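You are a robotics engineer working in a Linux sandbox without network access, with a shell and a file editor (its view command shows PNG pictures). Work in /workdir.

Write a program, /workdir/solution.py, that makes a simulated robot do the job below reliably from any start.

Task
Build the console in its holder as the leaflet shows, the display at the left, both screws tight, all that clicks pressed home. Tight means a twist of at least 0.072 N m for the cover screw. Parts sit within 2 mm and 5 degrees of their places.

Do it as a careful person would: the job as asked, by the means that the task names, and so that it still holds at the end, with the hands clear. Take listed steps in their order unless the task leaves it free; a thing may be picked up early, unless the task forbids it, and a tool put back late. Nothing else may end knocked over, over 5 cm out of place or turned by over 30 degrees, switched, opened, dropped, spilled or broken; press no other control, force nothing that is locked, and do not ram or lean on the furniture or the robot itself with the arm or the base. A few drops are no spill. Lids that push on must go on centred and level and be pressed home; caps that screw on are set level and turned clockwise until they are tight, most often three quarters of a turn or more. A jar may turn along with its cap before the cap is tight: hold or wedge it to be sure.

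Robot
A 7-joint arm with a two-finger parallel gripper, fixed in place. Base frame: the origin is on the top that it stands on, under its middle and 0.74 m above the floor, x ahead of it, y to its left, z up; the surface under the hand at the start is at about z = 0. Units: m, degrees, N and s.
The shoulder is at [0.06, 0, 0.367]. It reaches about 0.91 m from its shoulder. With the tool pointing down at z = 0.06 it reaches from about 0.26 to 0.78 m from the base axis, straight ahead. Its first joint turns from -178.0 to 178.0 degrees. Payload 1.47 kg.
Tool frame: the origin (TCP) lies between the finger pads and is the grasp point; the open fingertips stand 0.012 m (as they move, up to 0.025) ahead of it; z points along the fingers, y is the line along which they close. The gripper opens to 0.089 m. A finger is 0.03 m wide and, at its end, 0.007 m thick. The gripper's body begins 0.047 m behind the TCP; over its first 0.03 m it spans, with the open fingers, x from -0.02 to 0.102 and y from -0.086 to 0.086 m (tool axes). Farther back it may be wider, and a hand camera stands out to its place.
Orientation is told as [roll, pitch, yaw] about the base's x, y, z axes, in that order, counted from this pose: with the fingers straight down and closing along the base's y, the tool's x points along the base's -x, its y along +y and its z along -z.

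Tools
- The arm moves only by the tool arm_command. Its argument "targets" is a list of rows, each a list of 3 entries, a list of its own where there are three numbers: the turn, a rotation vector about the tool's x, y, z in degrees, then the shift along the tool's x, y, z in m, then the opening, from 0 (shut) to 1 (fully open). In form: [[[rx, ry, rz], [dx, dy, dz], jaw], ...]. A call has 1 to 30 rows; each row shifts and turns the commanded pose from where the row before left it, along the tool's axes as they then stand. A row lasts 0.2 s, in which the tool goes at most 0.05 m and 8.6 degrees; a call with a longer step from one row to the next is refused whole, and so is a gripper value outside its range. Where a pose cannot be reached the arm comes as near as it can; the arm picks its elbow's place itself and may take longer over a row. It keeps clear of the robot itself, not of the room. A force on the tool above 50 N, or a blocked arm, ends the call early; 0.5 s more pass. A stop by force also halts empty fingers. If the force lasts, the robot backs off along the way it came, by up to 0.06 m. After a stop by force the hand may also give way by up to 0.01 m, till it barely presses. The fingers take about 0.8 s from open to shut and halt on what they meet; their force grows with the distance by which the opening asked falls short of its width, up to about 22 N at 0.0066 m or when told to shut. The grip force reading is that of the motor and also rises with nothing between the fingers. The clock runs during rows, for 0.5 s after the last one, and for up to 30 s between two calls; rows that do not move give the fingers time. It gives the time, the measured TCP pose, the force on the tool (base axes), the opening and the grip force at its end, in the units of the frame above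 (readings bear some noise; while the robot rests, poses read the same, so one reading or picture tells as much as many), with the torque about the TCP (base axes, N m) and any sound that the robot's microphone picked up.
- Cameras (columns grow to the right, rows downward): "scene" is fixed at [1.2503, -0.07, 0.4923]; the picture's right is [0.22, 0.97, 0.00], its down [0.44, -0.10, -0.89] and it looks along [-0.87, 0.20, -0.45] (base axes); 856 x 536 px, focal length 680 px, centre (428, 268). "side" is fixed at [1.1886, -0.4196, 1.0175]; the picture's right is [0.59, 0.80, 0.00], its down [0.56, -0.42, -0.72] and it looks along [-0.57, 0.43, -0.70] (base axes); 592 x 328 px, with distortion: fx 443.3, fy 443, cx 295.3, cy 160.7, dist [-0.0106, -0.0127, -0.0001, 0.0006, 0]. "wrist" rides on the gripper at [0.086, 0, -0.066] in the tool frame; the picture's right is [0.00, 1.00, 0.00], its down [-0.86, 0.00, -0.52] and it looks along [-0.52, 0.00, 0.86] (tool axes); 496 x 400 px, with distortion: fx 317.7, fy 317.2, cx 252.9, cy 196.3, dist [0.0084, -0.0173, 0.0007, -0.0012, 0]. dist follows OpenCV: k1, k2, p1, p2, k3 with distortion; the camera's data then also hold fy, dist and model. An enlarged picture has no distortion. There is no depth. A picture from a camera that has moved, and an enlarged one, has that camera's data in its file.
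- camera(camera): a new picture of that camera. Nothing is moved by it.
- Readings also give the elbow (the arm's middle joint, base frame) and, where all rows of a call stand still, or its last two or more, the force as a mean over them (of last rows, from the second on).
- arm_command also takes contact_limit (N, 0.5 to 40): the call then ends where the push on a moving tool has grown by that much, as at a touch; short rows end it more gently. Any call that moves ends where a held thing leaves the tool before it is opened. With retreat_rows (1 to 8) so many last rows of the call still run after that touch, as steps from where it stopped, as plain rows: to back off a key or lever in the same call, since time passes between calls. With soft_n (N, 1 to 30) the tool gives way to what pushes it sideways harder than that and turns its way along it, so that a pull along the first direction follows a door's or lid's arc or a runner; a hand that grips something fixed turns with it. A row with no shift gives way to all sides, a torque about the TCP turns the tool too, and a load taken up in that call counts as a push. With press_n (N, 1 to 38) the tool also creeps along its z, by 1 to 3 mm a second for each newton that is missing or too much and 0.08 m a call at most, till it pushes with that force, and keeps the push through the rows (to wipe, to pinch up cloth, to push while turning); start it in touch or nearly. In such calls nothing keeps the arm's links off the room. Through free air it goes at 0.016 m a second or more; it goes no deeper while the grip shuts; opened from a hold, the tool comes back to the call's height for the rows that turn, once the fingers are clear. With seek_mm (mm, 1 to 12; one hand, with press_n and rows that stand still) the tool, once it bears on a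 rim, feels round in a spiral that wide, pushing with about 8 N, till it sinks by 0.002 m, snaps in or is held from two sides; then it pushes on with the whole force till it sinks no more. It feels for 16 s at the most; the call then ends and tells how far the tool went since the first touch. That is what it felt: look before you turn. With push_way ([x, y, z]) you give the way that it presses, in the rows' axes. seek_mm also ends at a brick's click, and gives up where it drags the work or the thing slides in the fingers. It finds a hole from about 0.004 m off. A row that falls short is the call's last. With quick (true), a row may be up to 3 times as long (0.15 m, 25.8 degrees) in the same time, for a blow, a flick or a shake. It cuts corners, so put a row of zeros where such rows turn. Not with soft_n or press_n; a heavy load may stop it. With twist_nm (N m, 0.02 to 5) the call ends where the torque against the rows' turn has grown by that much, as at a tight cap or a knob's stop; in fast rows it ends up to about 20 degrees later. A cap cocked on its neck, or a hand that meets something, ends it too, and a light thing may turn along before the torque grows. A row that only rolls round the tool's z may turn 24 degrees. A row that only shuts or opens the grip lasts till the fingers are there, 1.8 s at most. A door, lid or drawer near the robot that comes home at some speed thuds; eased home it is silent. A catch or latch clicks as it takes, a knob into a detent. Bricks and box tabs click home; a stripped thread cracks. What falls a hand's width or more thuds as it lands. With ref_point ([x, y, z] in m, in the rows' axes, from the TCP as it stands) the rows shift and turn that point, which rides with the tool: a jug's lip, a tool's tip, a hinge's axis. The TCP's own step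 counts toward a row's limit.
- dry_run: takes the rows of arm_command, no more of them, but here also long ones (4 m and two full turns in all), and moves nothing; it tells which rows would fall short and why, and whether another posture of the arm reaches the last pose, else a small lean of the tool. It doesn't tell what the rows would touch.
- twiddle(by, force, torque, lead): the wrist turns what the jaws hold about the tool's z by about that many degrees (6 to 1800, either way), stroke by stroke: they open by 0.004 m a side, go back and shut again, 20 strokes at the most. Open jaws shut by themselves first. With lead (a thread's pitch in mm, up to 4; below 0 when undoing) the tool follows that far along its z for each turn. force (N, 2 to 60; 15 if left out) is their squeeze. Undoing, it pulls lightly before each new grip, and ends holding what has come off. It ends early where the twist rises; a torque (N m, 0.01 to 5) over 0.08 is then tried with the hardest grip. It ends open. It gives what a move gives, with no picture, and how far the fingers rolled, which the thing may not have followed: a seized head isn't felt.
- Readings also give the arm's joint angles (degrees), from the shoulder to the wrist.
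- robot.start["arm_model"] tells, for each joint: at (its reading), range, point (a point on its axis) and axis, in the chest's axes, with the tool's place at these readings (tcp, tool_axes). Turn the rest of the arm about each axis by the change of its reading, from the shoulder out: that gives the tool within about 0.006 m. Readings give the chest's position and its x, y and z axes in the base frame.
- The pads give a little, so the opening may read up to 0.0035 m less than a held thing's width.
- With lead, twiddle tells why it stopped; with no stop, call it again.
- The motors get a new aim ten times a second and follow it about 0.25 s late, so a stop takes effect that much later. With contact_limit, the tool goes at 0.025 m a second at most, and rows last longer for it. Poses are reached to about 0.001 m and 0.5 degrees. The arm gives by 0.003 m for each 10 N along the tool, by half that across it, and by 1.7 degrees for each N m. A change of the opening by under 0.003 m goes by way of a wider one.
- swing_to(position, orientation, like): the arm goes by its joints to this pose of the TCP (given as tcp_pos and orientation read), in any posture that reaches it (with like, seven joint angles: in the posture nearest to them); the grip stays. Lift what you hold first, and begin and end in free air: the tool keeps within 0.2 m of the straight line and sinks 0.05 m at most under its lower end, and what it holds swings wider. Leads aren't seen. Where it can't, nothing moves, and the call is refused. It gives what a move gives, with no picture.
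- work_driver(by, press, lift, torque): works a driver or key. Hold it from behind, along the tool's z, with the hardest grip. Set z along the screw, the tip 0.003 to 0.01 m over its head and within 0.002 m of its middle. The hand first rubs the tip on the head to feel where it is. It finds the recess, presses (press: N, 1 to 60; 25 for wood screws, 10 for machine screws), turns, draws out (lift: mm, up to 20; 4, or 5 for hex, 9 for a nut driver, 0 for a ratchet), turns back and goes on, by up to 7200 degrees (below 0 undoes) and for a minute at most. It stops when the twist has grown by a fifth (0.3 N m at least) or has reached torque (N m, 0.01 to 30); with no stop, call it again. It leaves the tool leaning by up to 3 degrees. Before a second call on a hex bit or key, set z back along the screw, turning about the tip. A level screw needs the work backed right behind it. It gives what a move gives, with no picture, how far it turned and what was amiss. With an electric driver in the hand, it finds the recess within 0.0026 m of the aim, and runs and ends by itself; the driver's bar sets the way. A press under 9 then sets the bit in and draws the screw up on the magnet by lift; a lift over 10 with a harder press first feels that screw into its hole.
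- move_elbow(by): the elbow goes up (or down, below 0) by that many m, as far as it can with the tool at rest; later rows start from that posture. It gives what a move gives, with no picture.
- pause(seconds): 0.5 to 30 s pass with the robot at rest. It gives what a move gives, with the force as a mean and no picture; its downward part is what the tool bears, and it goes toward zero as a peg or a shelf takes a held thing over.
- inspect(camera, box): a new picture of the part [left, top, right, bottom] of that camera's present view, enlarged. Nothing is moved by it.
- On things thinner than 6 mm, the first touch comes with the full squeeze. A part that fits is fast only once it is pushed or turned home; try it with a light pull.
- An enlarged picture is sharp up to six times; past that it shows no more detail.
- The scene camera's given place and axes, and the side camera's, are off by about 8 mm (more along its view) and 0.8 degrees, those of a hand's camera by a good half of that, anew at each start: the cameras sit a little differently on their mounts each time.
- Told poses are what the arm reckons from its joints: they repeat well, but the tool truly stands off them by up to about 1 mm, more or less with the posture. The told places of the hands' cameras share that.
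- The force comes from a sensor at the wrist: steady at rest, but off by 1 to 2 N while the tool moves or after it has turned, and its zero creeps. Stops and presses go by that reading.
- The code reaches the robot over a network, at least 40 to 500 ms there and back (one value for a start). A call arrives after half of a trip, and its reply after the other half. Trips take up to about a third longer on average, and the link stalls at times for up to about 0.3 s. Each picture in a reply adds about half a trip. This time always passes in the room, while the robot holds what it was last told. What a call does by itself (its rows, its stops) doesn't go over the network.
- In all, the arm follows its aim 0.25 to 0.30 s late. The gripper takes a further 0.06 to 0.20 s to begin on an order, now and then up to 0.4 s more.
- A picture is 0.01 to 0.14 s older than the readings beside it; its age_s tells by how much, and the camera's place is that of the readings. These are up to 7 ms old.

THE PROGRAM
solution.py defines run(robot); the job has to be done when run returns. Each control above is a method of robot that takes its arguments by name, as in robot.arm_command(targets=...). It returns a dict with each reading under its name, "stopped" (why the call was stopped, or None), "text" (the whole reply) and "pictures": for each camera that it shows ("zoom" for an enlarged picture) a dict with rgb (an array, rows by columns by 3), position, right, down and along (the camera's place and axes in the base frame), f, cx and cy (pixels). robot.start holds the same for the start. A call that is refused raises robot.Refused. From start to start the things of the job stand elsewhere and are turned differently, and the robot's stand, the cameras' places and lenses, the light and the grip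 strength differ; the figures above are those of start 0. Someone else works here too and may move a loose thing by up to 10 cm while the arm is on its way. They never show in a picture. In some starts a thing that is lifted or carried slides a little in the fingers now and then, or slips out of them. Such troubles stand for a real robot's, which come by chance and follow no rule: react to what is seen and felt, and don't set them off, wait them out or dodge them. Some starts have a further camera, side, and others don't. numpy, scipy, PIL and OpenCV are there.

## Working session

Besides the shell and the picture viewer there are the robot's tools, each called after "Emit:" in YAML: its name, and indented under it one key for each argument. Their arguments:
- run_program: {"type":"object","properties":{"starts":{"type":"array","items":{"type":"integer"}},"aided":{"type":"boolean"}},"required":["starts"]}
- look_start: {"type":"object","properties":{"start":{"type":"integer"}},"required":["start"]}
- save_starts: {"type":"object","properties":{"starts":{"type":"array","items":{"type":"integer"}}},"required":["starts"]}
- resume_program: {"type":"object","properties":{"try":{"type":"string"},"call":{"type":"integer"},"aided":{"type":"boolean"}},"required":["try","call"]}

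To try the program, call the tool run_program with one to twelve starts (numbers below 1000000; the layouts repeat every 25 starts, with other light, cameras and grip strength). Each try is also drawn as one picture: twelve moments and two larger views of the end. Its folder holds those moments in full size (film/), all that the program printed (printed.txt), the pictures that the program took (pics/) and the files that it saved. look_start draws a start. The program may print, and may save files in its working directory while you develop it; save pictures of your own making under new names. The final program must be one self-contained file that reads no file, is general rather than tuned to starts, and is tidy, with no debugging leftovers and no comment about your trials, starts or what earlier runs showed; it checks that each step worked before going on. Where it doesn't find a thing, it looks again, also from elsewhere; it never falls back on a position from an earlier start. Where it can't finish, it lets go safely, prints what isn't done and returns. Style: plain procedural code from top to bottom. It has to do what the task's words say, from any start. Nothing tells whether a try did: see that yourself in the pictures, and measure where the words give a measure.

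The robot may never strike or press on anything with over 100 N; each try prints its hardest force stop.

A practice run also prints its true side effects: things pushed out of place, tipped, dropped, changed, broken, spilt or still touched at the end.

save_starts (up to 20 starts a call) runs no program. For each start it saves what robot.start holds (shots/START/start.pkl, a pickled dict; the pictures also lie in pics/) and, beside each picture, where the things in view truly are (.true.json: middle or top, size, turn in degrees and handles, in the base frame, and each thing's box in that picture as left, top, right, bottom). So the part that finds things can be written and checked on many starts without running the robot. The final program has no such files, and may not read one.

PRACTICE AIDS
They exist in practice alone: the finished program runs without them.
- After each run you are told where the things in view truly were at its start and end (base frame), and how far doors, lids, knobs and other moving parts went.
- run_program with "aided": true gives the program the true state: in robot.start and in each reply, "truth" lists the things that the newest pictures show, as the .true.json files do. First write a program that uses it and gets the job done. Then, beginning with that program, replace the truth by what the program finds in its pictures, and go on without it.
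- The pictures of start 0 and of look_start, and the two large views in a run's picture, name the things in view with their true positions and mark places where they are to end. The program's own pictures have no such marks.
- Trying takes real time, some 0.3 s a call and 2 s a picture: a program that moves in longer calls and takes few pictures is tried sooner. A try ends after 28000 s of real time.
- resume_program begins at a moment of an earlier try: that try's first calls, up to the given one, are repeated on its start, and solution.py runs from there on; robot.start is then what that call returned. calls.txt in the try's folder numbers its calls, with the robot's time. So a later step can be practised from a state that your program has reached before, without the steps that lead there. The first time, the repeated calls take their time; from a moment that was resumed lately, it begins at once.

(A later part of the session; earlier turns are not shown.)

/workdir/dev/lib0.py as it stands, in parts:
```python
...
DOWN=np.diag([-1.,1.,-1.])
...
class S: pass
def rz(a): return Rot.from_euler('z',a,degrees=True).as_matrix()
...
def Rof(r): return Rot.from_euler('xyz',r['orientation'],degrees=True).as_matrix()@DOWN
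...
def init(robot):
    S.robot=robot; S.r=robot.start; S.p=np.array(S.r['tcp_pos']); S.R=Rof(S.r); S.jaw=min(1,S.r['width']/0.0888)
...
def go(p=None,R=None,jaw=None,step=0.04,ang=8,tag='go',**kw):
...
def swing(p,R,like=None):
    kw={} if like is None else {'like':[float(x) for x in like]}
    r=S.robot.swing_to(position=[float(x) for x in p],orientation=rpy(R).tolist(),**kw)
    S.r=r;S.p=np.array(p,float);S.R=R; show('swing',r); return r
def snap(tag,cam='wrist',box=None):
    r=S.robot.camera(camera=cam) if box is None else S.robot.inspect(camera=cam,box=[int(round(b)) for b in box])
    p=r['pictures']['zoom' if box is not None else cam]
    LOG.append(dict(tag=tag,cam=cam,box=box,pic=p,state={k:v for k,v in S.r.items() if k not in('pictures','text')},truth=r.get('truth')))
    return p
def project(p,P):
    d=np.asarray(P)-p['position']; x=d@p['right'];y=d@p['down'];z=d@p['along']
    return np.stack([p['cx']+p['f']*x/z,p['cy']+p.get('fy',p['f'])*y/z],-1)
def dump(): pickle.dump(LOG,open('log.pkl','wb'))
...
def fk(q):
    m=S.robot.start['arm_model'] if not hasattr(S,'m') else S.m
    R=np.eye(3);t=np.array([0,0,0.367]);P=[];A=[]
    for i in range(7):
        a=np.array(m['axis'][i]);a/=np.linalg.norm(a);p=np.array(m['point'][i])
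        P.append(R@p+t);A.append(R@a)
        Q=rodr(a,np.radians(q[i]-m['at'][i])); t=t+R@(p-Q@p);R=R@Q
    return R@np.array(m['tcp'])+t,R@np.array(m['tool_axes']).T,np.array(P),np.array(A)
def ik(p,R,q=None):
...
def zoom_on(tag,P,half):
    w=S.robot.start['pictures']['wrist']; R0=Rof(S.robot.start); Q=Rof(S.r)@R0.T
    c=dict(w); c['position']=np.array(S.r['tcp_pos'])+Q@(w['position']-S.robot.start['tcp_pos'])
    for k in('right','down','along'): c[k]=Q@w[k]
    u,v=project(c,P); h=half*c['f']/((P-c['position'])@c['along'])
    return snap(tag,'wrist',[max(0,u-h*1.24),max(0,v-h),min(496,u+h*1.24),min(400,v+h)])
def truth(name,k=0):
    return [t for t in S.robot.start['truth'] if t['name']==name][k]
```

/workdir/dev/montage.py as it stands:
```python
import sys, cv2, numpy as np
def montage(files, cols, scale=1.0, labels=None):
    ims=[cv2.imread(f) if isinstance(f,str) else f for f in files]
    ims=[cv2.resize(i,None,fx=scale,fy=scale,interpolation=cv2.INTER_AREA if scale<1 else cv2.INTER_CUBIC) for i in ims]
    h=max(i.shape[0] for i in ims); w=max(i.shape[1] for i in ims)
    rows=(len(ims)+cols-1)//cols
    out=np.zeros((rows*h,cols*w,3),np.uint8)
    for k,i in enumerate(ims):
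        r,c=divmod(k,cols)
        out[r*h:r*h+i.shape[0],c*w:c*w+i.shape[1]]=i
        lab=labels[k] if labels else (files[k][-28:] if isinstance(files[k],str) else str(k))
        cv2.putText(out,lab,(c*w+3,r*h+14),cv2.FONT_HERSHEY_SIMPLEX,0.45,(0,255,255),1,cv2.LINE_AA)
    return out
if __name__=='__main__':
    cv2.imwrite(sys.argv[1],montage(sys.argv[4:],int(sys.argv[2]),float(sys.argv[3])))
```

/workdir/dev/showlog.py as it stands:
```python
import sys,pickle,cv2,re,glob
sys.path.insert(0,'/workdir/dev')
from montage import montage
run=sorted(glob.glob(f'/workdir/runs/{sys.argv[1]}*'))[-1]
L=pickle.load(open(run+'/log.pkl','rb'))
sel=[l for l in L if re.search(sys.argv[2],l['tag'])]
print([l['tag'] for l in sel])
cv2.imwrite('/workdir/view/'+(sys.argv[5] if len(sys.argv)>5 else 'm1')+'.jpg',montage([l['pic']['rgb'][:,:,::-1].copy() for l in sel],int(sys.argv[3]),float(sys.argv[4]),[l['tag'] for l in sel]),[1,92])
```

View /workdir/view/m1.jpg

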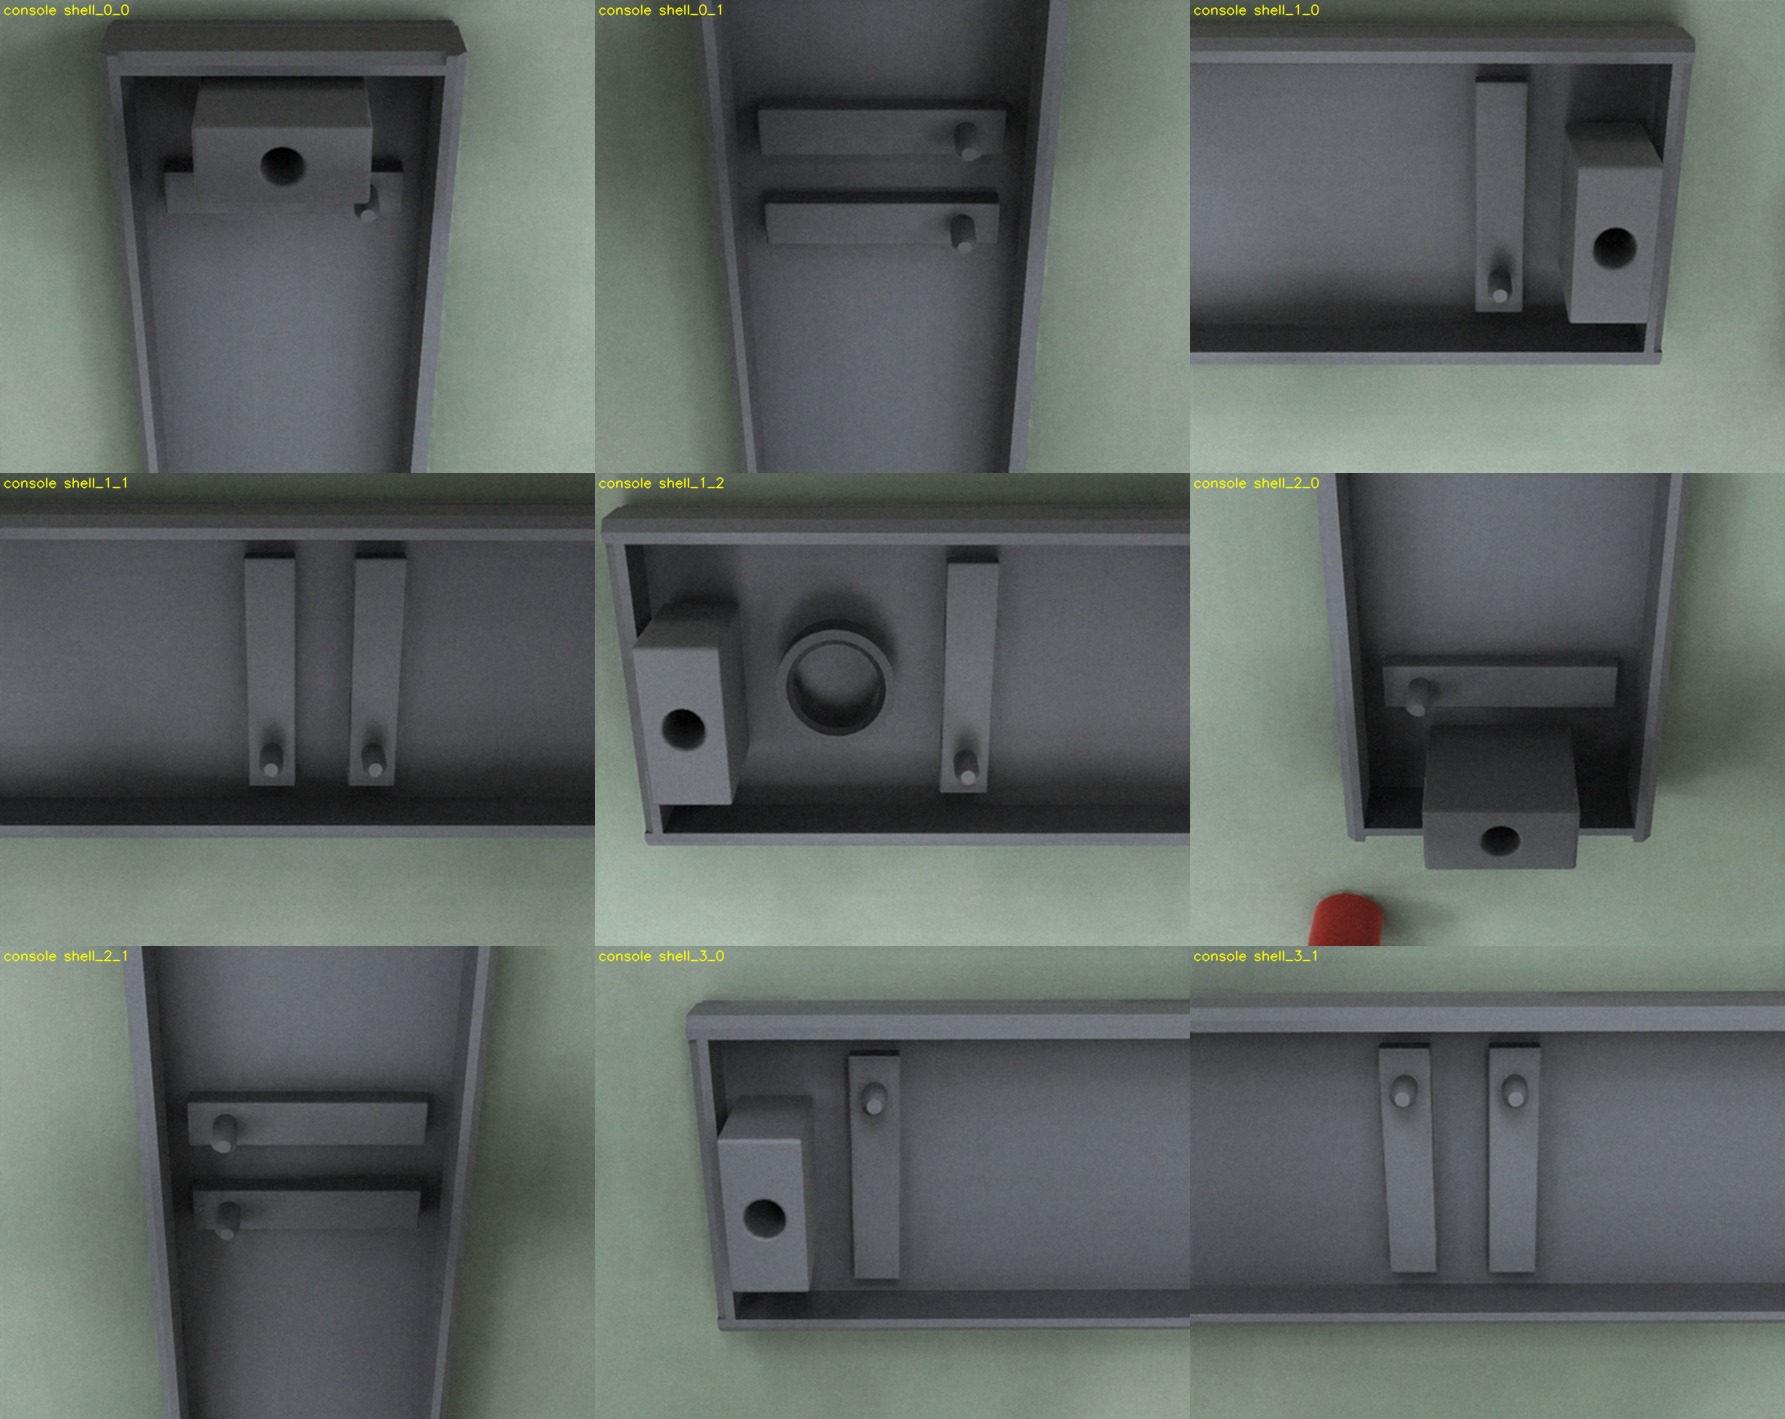

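View /workdir/view/m2.jpg

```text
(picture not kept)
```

```bash
cd /workdir && python3 dev/showlog.py 005 '(board_[01]|window_[0-3]|beeper_[01]|knob_[01]|tag_[01]|button_0)' 5 0.8;  python3 dev/showlog.py 005 'cover_[01]' 3 1 m2
```

```text
['display board_0_0', 'key board_0_0', 'key board_0_1', 'key board_1_0', 'key board_1_1', 'beeper_0_0', 'beeper_1_0', 'display window_0_0', 'display window_1_0', 'display window_2_0', 'display window_3_0', 'speed knob_0_0', 'speed knob_1_0', 'safety tag_0_0', 'safety tag_1_0', 'red button_0_0']
['console cover_0_0', 'console cover_0_1', 'console cover_0_2', 'console cover_1_0', 'console cover_1_1', 'console cover_1_2']
```

View /workdir/view/m1.jpg

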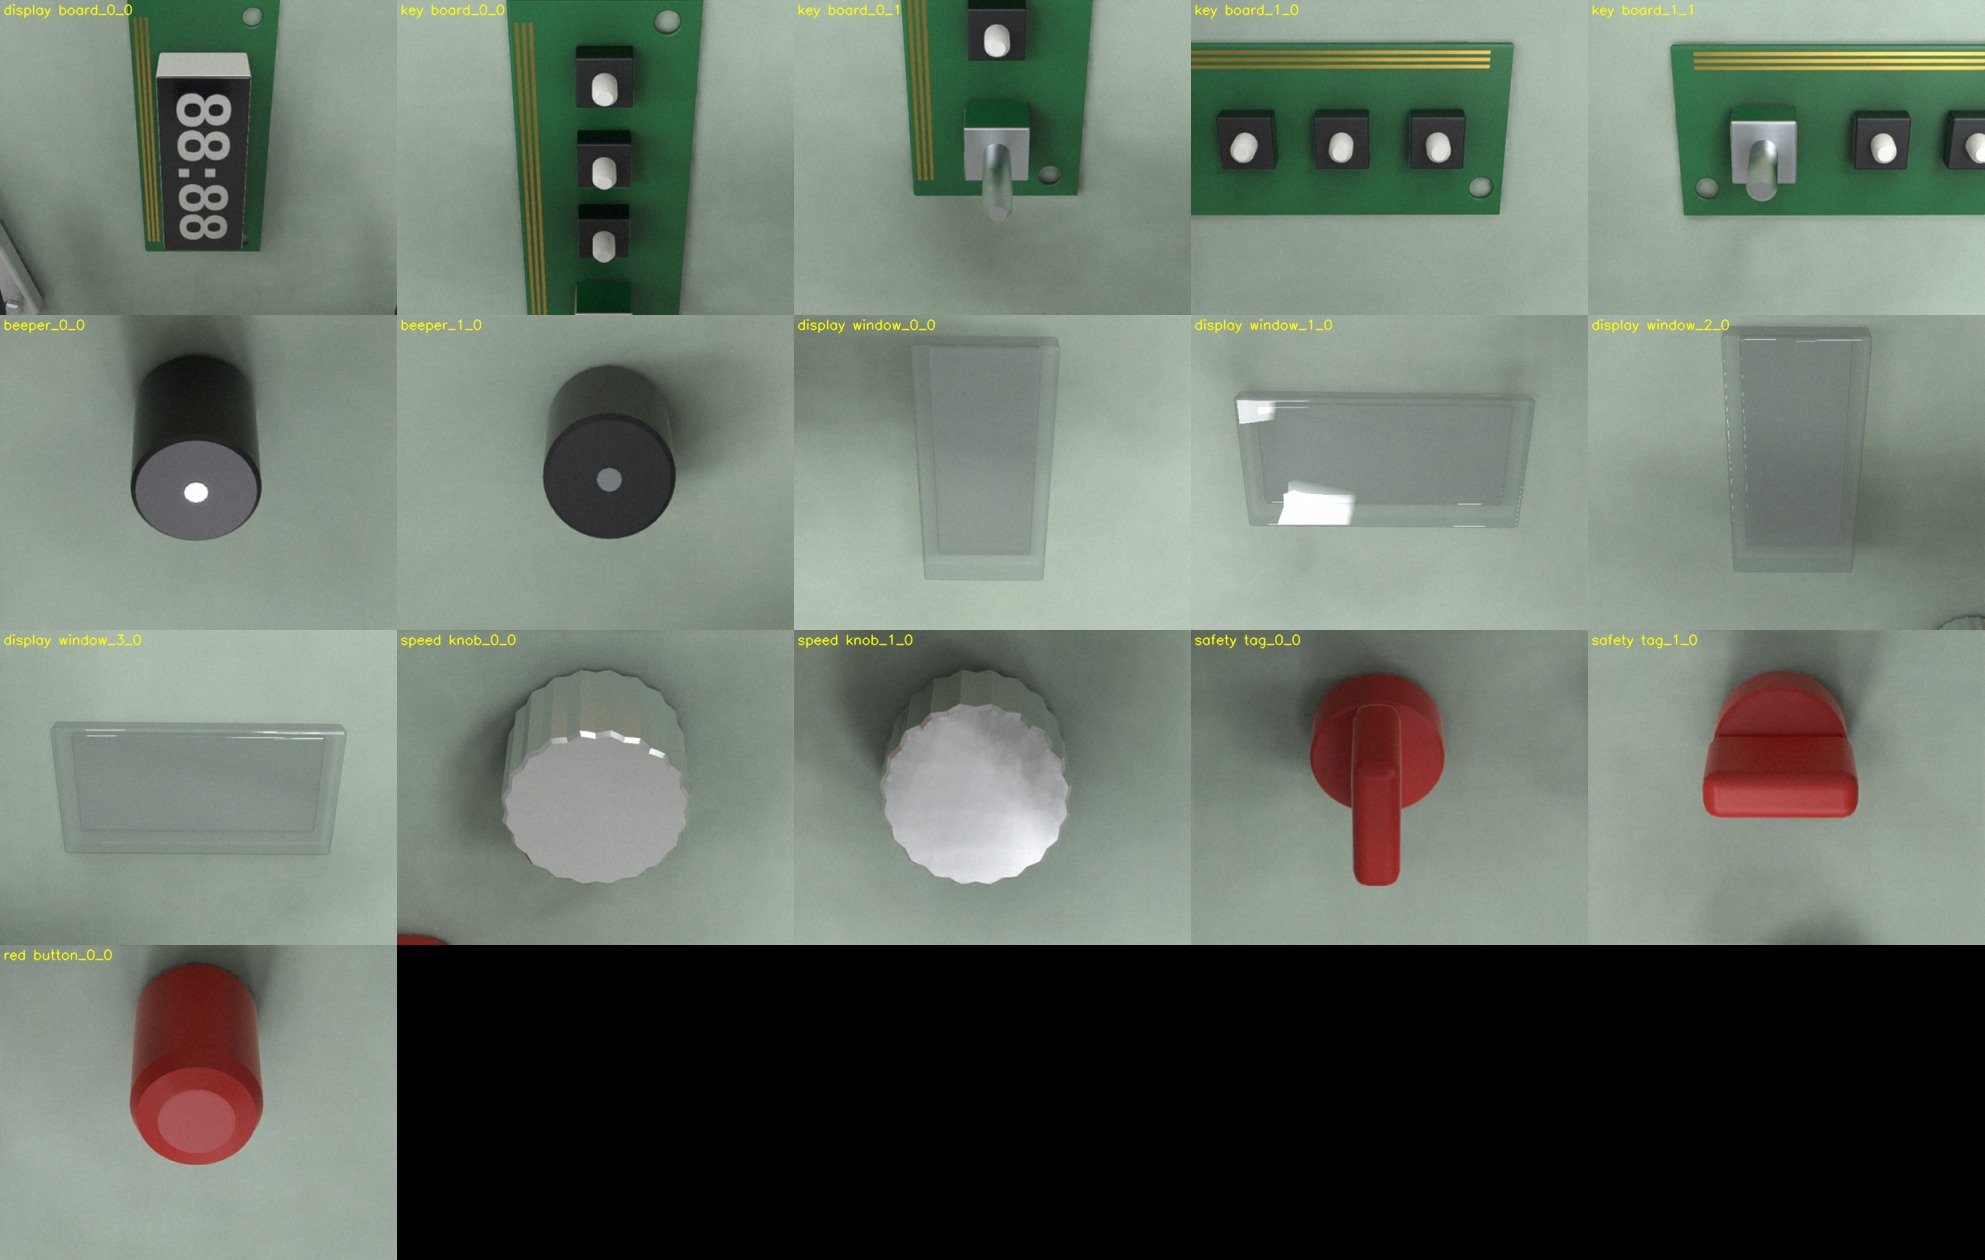

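View /workdir/view/m2.jpg

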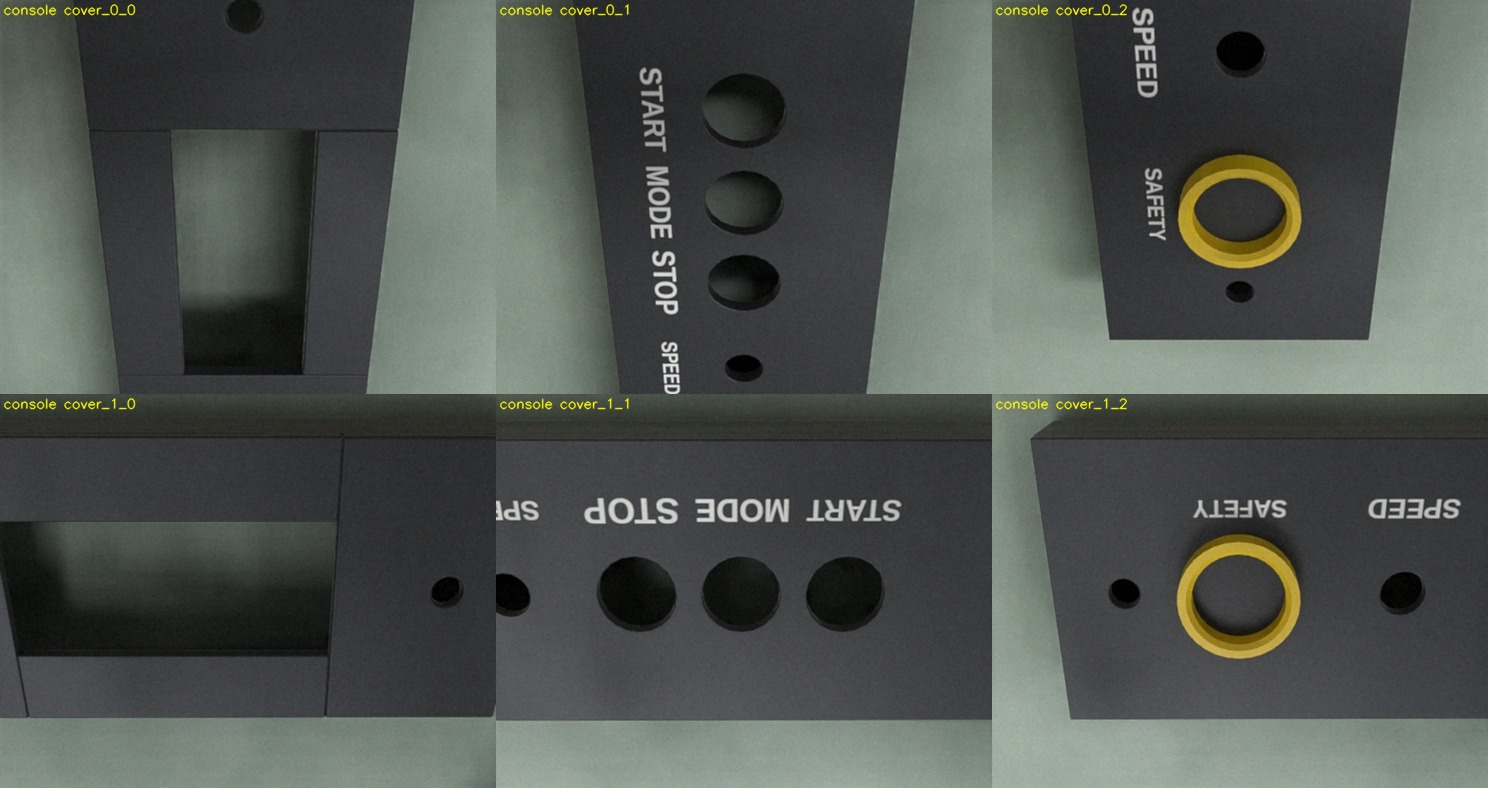

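```bash
cd /workdir && python3 - <<'E'
import pickle,numpy as np,sys
sys.path.insert(0,'dev')
from lib0 import *
np.set_printoptions(precision=4,suppress=True,linewidth=150)
for s in range(6):
    d=pickle.load(open(f'shots/{s}/start.pkl','rb')); w=d['pictures']['wrist']; R=Rof(d); m=d['arm_model']; R2=np.array(m['tool_axes']).T
    print(R.T@(w['position']-d['tcp_pos']),R.T@w['along'],R.T@w['right'],R2.T@w['along'],R2.T@w['right'])
L=pickle.load(open('runs/005_start8/log.pkl','rb'))
A=[]
for l in L:
    if l['cam']=='wrist':
        w=l['pic'];d=l['state'];R=Rof(d); A.append(np.r_[R.T@(w['position']-d['tcp_pos']),R.T@w['along'],R.T@w['right']])
print(np.mean(A,0),np.std(A,0))
l=L[-1];print(l['box'],{k:v for k,v in l['pic'].items() if k!='rgb'},l['pic']['rgb'].shape)
S.m=m
c,Q,P,A=fk(np.zeros(7)); print(c,Q,P,A,sep='\n')
c,Q,P,A=fk([0,0,0,170,0,0,180]); print(c,Q,P,A,sep='\n')
E
cat > dev/e3.py <<'E'
def holder_rough(p):
    res=0.002
    X,Y=np.meshgrid(np.arange(0,0.9,res),np.arange(-0.6,0.8,res),indexing='ij')
    uv=project(p,np.stack([X,Y,0*X+0.012],-1)).astype(np.float32)
    im=cv2.remap(p['rgb'],uv[...,0],uv[...,1],cv2.INTER_LINEAR).astype(float)
    m=((im[...,2]>1.35*im[...,0]+5)&(im[...,2]>1.15*im[...,1])).astype(np.uint8)
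    m=cv2.morphologyEx(m,cv2.MORPH_CLOSE,np.ones((5,5)))
    best=None
    for c in cv2.findContours(m,cv2.RETR_EXTERNAL,cv2.CHAIN_APPROX_NONE)[0]:
        pts=np.stack([X[c[:,0,1],c[:,0,0]],Y[c[:,0,1],c[:,0,0]]],-1).astype(np.float32)
        (x,y),(a,b),ang=cv2.minAreaRect(pts*1000)
        if a<b: a,b,ang=b,a,ang+90
        e=abs(a-282)+abs(b-66)
        if best is None or e<best[0]: best=(e,x/1000,y/1000,ang,a,b)
    return best
def run(robot):
    init(robot)
    sc=robot.start['pictures']['scene']
    h=holder_rough(sc); print(h)
    jobs=[('holder',[h[1],h[2],0.01],h[3],[-0.125,0.125],0.052)]
    t=truth('cover screw')
    if t['centre'][0]>0.4: jobs.append(('screw',t['centre'],t['yaw'],[0],0.016))
    for name,c,yaw0,offs,half in jobs:
        c=np.array(c); ax=rz(yaw0)[:,0]
        for k in range(4):
            R=rz(yaw0+90*k)@DOWN
            for j,o in enumerate(offs):
                P=c+o*ax
                p=P-R@np.array([0.035,0,0.075] if k%2 else [0.0,0,0.06])
                q=ik(p,R)
                if q is None or abs(q[6])>172: print('skip',name,k); continue
                try:
                    if j==0 or abs(q[6]-S.r['joint angles'][6])>60:
                        go([S.p[0],S.p[1],0.15]); swing([p[0],p[1],0.15],R,q)
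                    go(p,R)
                    zoom_on(f"{name}_{k}_{j}",P,half)
                    if j==0 and k==1: snap('full'); snap('fullz',box=[0,0,496,400]); robot.pause(seconds=1); zoom_on('again',P,half)
                except robot.Refused as e: print(name,k,e)
    go([S.p[0],S.p[1],0.15])
    if len(jobs)>1:
        P=np.array(t['centre']);u,v=project(sc,P); snap('screw_s','scene',[u-64,v-40,u+64,v+40])
        def step(d,n=1,still=0):
            r=robot.arm_command(targets=[[[0,0,0],(S.R.T@np.array(d)/1000/n).tolist(),1]]*n+[[[0,0,0],[0,0,0],1]]*still)
            print(d,n,np.round((np.array(r['tcp_pos'])-p0)*1000,1),r['orientation'])
        p0=S.p.copy()
        step([0,0,0])
        for i in range(6): step([0.2,0,0])
        for i in range(6): step([-0.2,0,0])
        for i in range(5): step([0,0.3,0])
        for i in range(5): step([0,-0.3,0])
        for i in range(4): step([0,0,-1])
        step([0,0,-10],2);step([0,0,-10],5);step([0,0,24],2);step([0,0,-24],2)
    dump()
E
cat dev/lib0.py dev/e3.py > solution.py
```

```text
[ 0.0871 -0.0022 -0.0662] [-0.5179 -0.0001  0.8555] [0.0013 1.     0.0009] [-0.5173 -0.0005  0.8559] [0.0009 1.     0.0011]
[ 0.0855 -0.0012 -0.0666] [-0.5156  0.0021  0.8568] [ 0.0014  1.     -0.0017] [-0.5162  0.0016  0.8564] [ 0.0002  1.     -0.0018]
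[ 0.0878  0.0004 -0.0663] [-0.516   0.0007  0.8567] [ 0.0002  1.     -0.0008] [-0.5161  0.0007  0.8566] [ 0.      1.     -0.0009]
[ 0.0864 -0.002  -0.0663] [-0.5169 -0.0006  0.856 ] [-0.0001  1.      0.0007] [-0.5172 -0.0007  0.8558] [-0.0002  1.      0.0007]
[ 0.0868  0.001  -0.0661] [-0.5176  0.0015  0.8557] [-0.0004  1.     -0.0019] [-0.5179  0.001   0.8555] [-0.0004  1.     -0.0013]
[ 0.0857 -0.001  -0.0661] [-0.5147 -0.0009  0.8573] [-0.0008  1.      0.0006] [-0.5154 -0.0003  0.8569] [-0.0009  1.     -0.0002]
[ 0.0863 -0.0001 -0.0661 -0.517   0.0004  0.856   0.0009  1.      0.0001] [0.0012 0.0013 0.0005 0.0011 0.0009 0.0007 0.0006 0.     0.001 ]
[np.float64(146.49282108154665), np.float64(49.884530036890624), np.float64(359.515330934748), np.float64(221.67687669269816)] {'position': array([ 0.4513, -0.0026,  0.1549]), 'right': array([0.7559, 0.6547, 0.0029]), 'down': array([ 0.5595, -0.6483,  0.5164]), 'along': array([ 0.3399, -0.3886, -0.8564]), 'f': 726.4, 'cx': 247.3, 'cy': 335.3, 'age_s': 0.095} (394, 496, 3)
[-0.0409 -0.      1.2494]
[[-1.     -0.     -0.0001]
 [ 0.     -1.      0.    ]
 [-0.0001  0.      1.    ]]
[[ 0.06    0.      0.367 ]
 [ 0.06    0.      0.367 ]
 [ 0.06   -0.      0.66  ]
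 [ 0.1125 -0.0001  0.6601]
 [ 0.035   0.      1.0026]
 [ 0.035   0.      1.0026]
 [-0.0409 -0.      1.0996]]
[[ 0.      0.      1.    ]
 [ 0.      1.      0.    ]
 [ 0.      0.      1.    ]
 [ 0.      1.     -0.    ]
 [-0.      0.      1.    ]
 [ 0.      1.     -0.    ]
 [-0.0001  0.      1.    ]]
[ 0.366  -0.      0.1063]
[[-0.9848  0.      0.1737]
 [ 0.      1.      0.    ]
 [-0.1737  0.     -0.9848]]
[[ 0.06    0.      0.367 ]
 [ 0.06    0.      0.367 ]
 [ 0.06   -0.      0.66  ]
 [ 0.1125 -0.0001  0.6601]
 [ 0.2483 -0.      0.3362]
 [ 0.2483 -0.      0.3362]
 [ 0.3399 -0.      0.2539]]
[[ 0.      0.      1.    ]
 [ 0.      1.      0.    ]
 [ 0.      0.      1.    ]
 [ 0.      1.     -0.    ]
 [ 0.1737  0.     -0.9848]
 [ 0.      1.     -0.    ]
 [ 0.1737  0.     -0.9848]]
```

Emit:
run_program:
  starts: [8,3]
  aided: true

```text
start 8: the program ran to its end; ended at 41 s after 29 calls; force stops 0; side effects: none; picture: runs/006_start8/film.png
truly, at the start (base frame, m): console shell middle [0.683, 0.171, 0.013], turned 48.0 degrees; display board middle [0.596, 0.264, 0.008], turned -58.0 degrees; key board middle [0.589, 0.429, 0.017], turned -94.0 degrees; console cover middle [0.411, -0.107, 0.013], turned 41.0 degrees; green button middle [0.261, 0.035, 0.011], turned -87.0 degrees; yellow button middle [0.197, -0.055, 0.011], turned -148.0 degrees; red button middle [0.549, 0.066, 0.011], turned 143.0 degrees; cover screw middle [0.223, -0.078, 0.009], turned 94.0 degrees; beeper middle [0.685, 0.3, 0.008], turned 130.0 degrees; display window middle [0.405, 0.338, 0.005], turned 58.0 degrees; speed knob middle [0.414, 0.242, 0.008], turned 4.0 degrees; safety tag middle [0.459, 0.217, 0.012], turned 58.0 degrees; console leaflet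 middle [0.678, -0.145, 0.133], turned -135.0 degrees; cross screwdriver middle [0.423, -0.209, 0.015], turned 46.0 degrees
truly, at the end (base frame, m): console shell middle [0.683, 0.171, 0.013], turned 48.0 degrees; display board middle [0.596, 0.264, 0.008], turned -58.0 degrees; key board middle [0.589, 0.429, 0.017], turned -94.0 degrees; console cover middle [0.411, -0.107, 0.013], turned 41.0 degrees; green button middle [0.261, 0.035, 0.011], turned -87.0 degrees; yellow button middle [0.197, -0.055, 0.011], turned -148.0 degrees; red button middle [0.549, 0.066, 0.011], turned 143.0 degrees; cover screw middle [0.223, -0.078, 0.009], turned 94.0 degrees; beeper middle [0.685, 0.3, 0.008], turned 130.0 degrees; display window middle [0.405, 0.338, 0.005], turned 58.0 degrees; speed knob middle [0.414, 0.242, 0.008], turned 4.0 degrees; safety tag middle [0.459, 0.217, 0.012], turned 58.0 degrees; console leaflet middle [0.678, -0.145, 0.133], turned -135.0 degrees
(8.081916809082031, 0.45877899169921876, 0.12213864135742188, 44.51030349731445, 278.916259765625, 70.99817657470703)

start 3: the program ran to its end; ended at 106 s after 81 calls; force stops 0; side effects: none; picture: runs/006_start3/film.png
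truly, at the start (base frame, m): console shell middle [0.435, 0.062, 0.013], turned -177.0 degrees; display board middle [0.254, -0.014, 0.008], turned 176.0 degrees; key board middle [0.348, -0.24, 0.017], turned 177.0 degrees; console cover middle [0.722, -0.197, 0.013], turned -45.0 degrees; green button middle [0.471, -0.256, 0.011], turned -110.0 degrees; yellow button middle [0.587, -0.045, 0.011], turned -164.0 degrees; red button middle [0.39, -0.155, 0.011], turned 33.0 degrees; cover screw middle [0.591, -0.292, 0.009], turned 1.0 degrees; cover screw middle [0.629, -0.319, 0.009], turned 44.0 degrees; beeper middle [0.323, 0.187, 0.008], turned -77.0 degrees; display window middle [0.258, 0.234, 0.005], turned -126.0 degrees; speed knob middle [0.666, -0.027, 0.008], turned -2.0 degrees; safety tag middle [0.539, -0.313, 0.012], turned -91.0 degrees; cross screwdriver middle [0.803, -0.158, 0.015], turned 137.0 degrees
truly, at the end (base frame, m): console shell middle [0.435, 0.062, 0.013], turned -177.0 degrees; display board middle [0.254, -0.014, 0.008], turned 176.0 degrees; key board middle [0.348, -0.24, 0.017], turned 177.0 degrees; console cover middle [0.722, -0.197, 0.013], turned -45.0 degrees; green button middle [0.471, -0.256, 0.011], turned -110.0 degrees; yellow button middle [0.587, -0.045, 0.011], turned -164.0 degrees; red button middle [0.39, -0.155, 0.011], turned 33.0 degrees; cover screw middle [0.591, -0.292, 0.009], turned 1.0 degrees; cover screw middle [0.629, -0.319, 0.009], turned 44.0 degrees; beeper middle [0.323, 0.187, 0.008], turned -77.0 degrees; display window middle [0.258, 0.234, 0.005], turned -126.0 degrees; speed knob middle [0.666, -0.027, 0.008], turned -2.0 degrees; safety tag middle [0.539, -0.313, 0.012],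 turned -91.0 degrees; cross screwdriver middle [0.803, -0.158, 0.015], turned 137.0 degrees
(38.712440490722656, 0.47005300903320313, -0.11306657409667968, 133.2816390991211, 308.8243103027344, 77.88813018798828)
[0, 0, 0] 1 [-0.4 -0.2 -0.3] [-0.1, 0.1, -89.2]
[0.2, 0, 0] 1 [-0.4 -0.2 -0.3] [-0.1, 0.1, -89.2]
[0.2, 0, 0] 1 [ 0.9 -0.2 -0.3] [-0.1, 0.1, -89.2]
[0.2, 0, 0] 1 [ 0.7 -0.2 -0.4] [-0.1, 0.1, -89.2]
[0.2, 0, 0] 1 [ 0.7 -0.2 -0.4] [-0.1, 0.1, -89.2]
[0.2, 0, 0] 1 [ 0.7 -0.2 -0.4] [-0.1, 0.1, -89.2]
[0.2, 0, 0] 1 [ 0.7 -0.2 -0.4] [-0.1, 0.1, -89.2]
[-0.2, 0, 0] 1 [ 0.7 -0.2 -0.4] [-0.1, 0.1, -89.2]
[-0.2, 0, 0] 1 [ 0.7 -0.2 -0.4] [-0.1, 0.1, -89.2]
[-0.2, 0, 0] 1 [ 0.7 -0.2 -0.4] [-0.1, 0.1, -89.2]
[-0.2, 0, 0] 1 [ 0.7 -0.2 -0.4] [-0.1, 0.1, -89.2]
[-0.2, 0, 0] 1 [ 0.7 -0.2 -0.4] [-0.1, 0.1, -89.2]
[-0.2, 0, 0] 1 [ 0.7 -0.2 -0.4] [-0.1, 0.1, -89.2]
[0, 0.3, 0] 1 [-0.6  0.9 -0.7] [-0.1, 0.1, -89.2]
[0, 0.3, 0] 1 [-0.4  0.8 -0.4] [-0.1, 0.1, -89.2]
[0, 0.3, 0] 1 [-0.5  0.8 -0.4] [-0.1, 0.1, -89.2]
[0, 0.3, 0] 1 [-0.5  0.7 -0.4] [-0.1, 0.1, -89.2]
[0, 0.3, 0] 1 [-0.2  1.8 -0.5] [-0.1, 0.1, -89.2]
[0, -0.3, 0] 1 [-0.2  1.7 -0.5] [-0.1, 0.1, -89.2]
[0, -0.3, 0] 1 [-0.3  0.5  0.6] [-0.1, 0.1, -89.2]
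[0, -0.3, 0] 1 [-0.3  0.6  0.5] [-0.1, 0.1, -89.2]
[0, -0.3, 0] 1 [-0.3  0.6  0.5] [-0.1, 0.1, -89.2]
[0, -0.3, 0] 1 [-0.7 -0.3  0.4] [-0.1, 0.1, -89.2]
[0, 0, -1] 1 [-0.7 -0.  -0.7] [-0.1, 0.1, -89.2]
[0, 0, -1] 1 [-0.6 -0.1 -1.9] [-0.1, 0.1, -89.2]
[0, 0, -1] 1 [-0. -0. -3.] [-0.1, 0.1, -89.2]
[0, 0, -1] 1 [-0.1 -0.  -4.1] [-0.1, 0.1, -89.2]
[0, 0, -10] 2 [  0.1  -0.2 -13.7] [-0.1, 0.1, -89.2]
[0, 0, -10] 5 [  0.1  -0.1 -23.9] [-0.1, 0.1, -89.2]
[0, 0, 24] 2 [-0.2 -0.  -0.8] [-0.1, 0.1, -89.2]
[0, 0, -24] 2 [  0.2  -0.2 -23.9] [-0.1, 0.1, -89.2]
```

```bash
cd /workdir; ls runs; python3 dev/showlog.py '00[67]_start3' 'holder_[01]|screw|full' 4 0.9
```

```text
003_start3
004_start3
005_start8
006_start3
006_start8
['holder_0_0', 'holder_0_1', 'holder_1_0', 'full', 'fullz', 'holder_1_1', 'screw_0_0', 'screw_1_0', 'full', 'fullz', 'screw_2_0', 'screw_3_0', 'screw_s']
```

View /workdir/view/m1.jpg

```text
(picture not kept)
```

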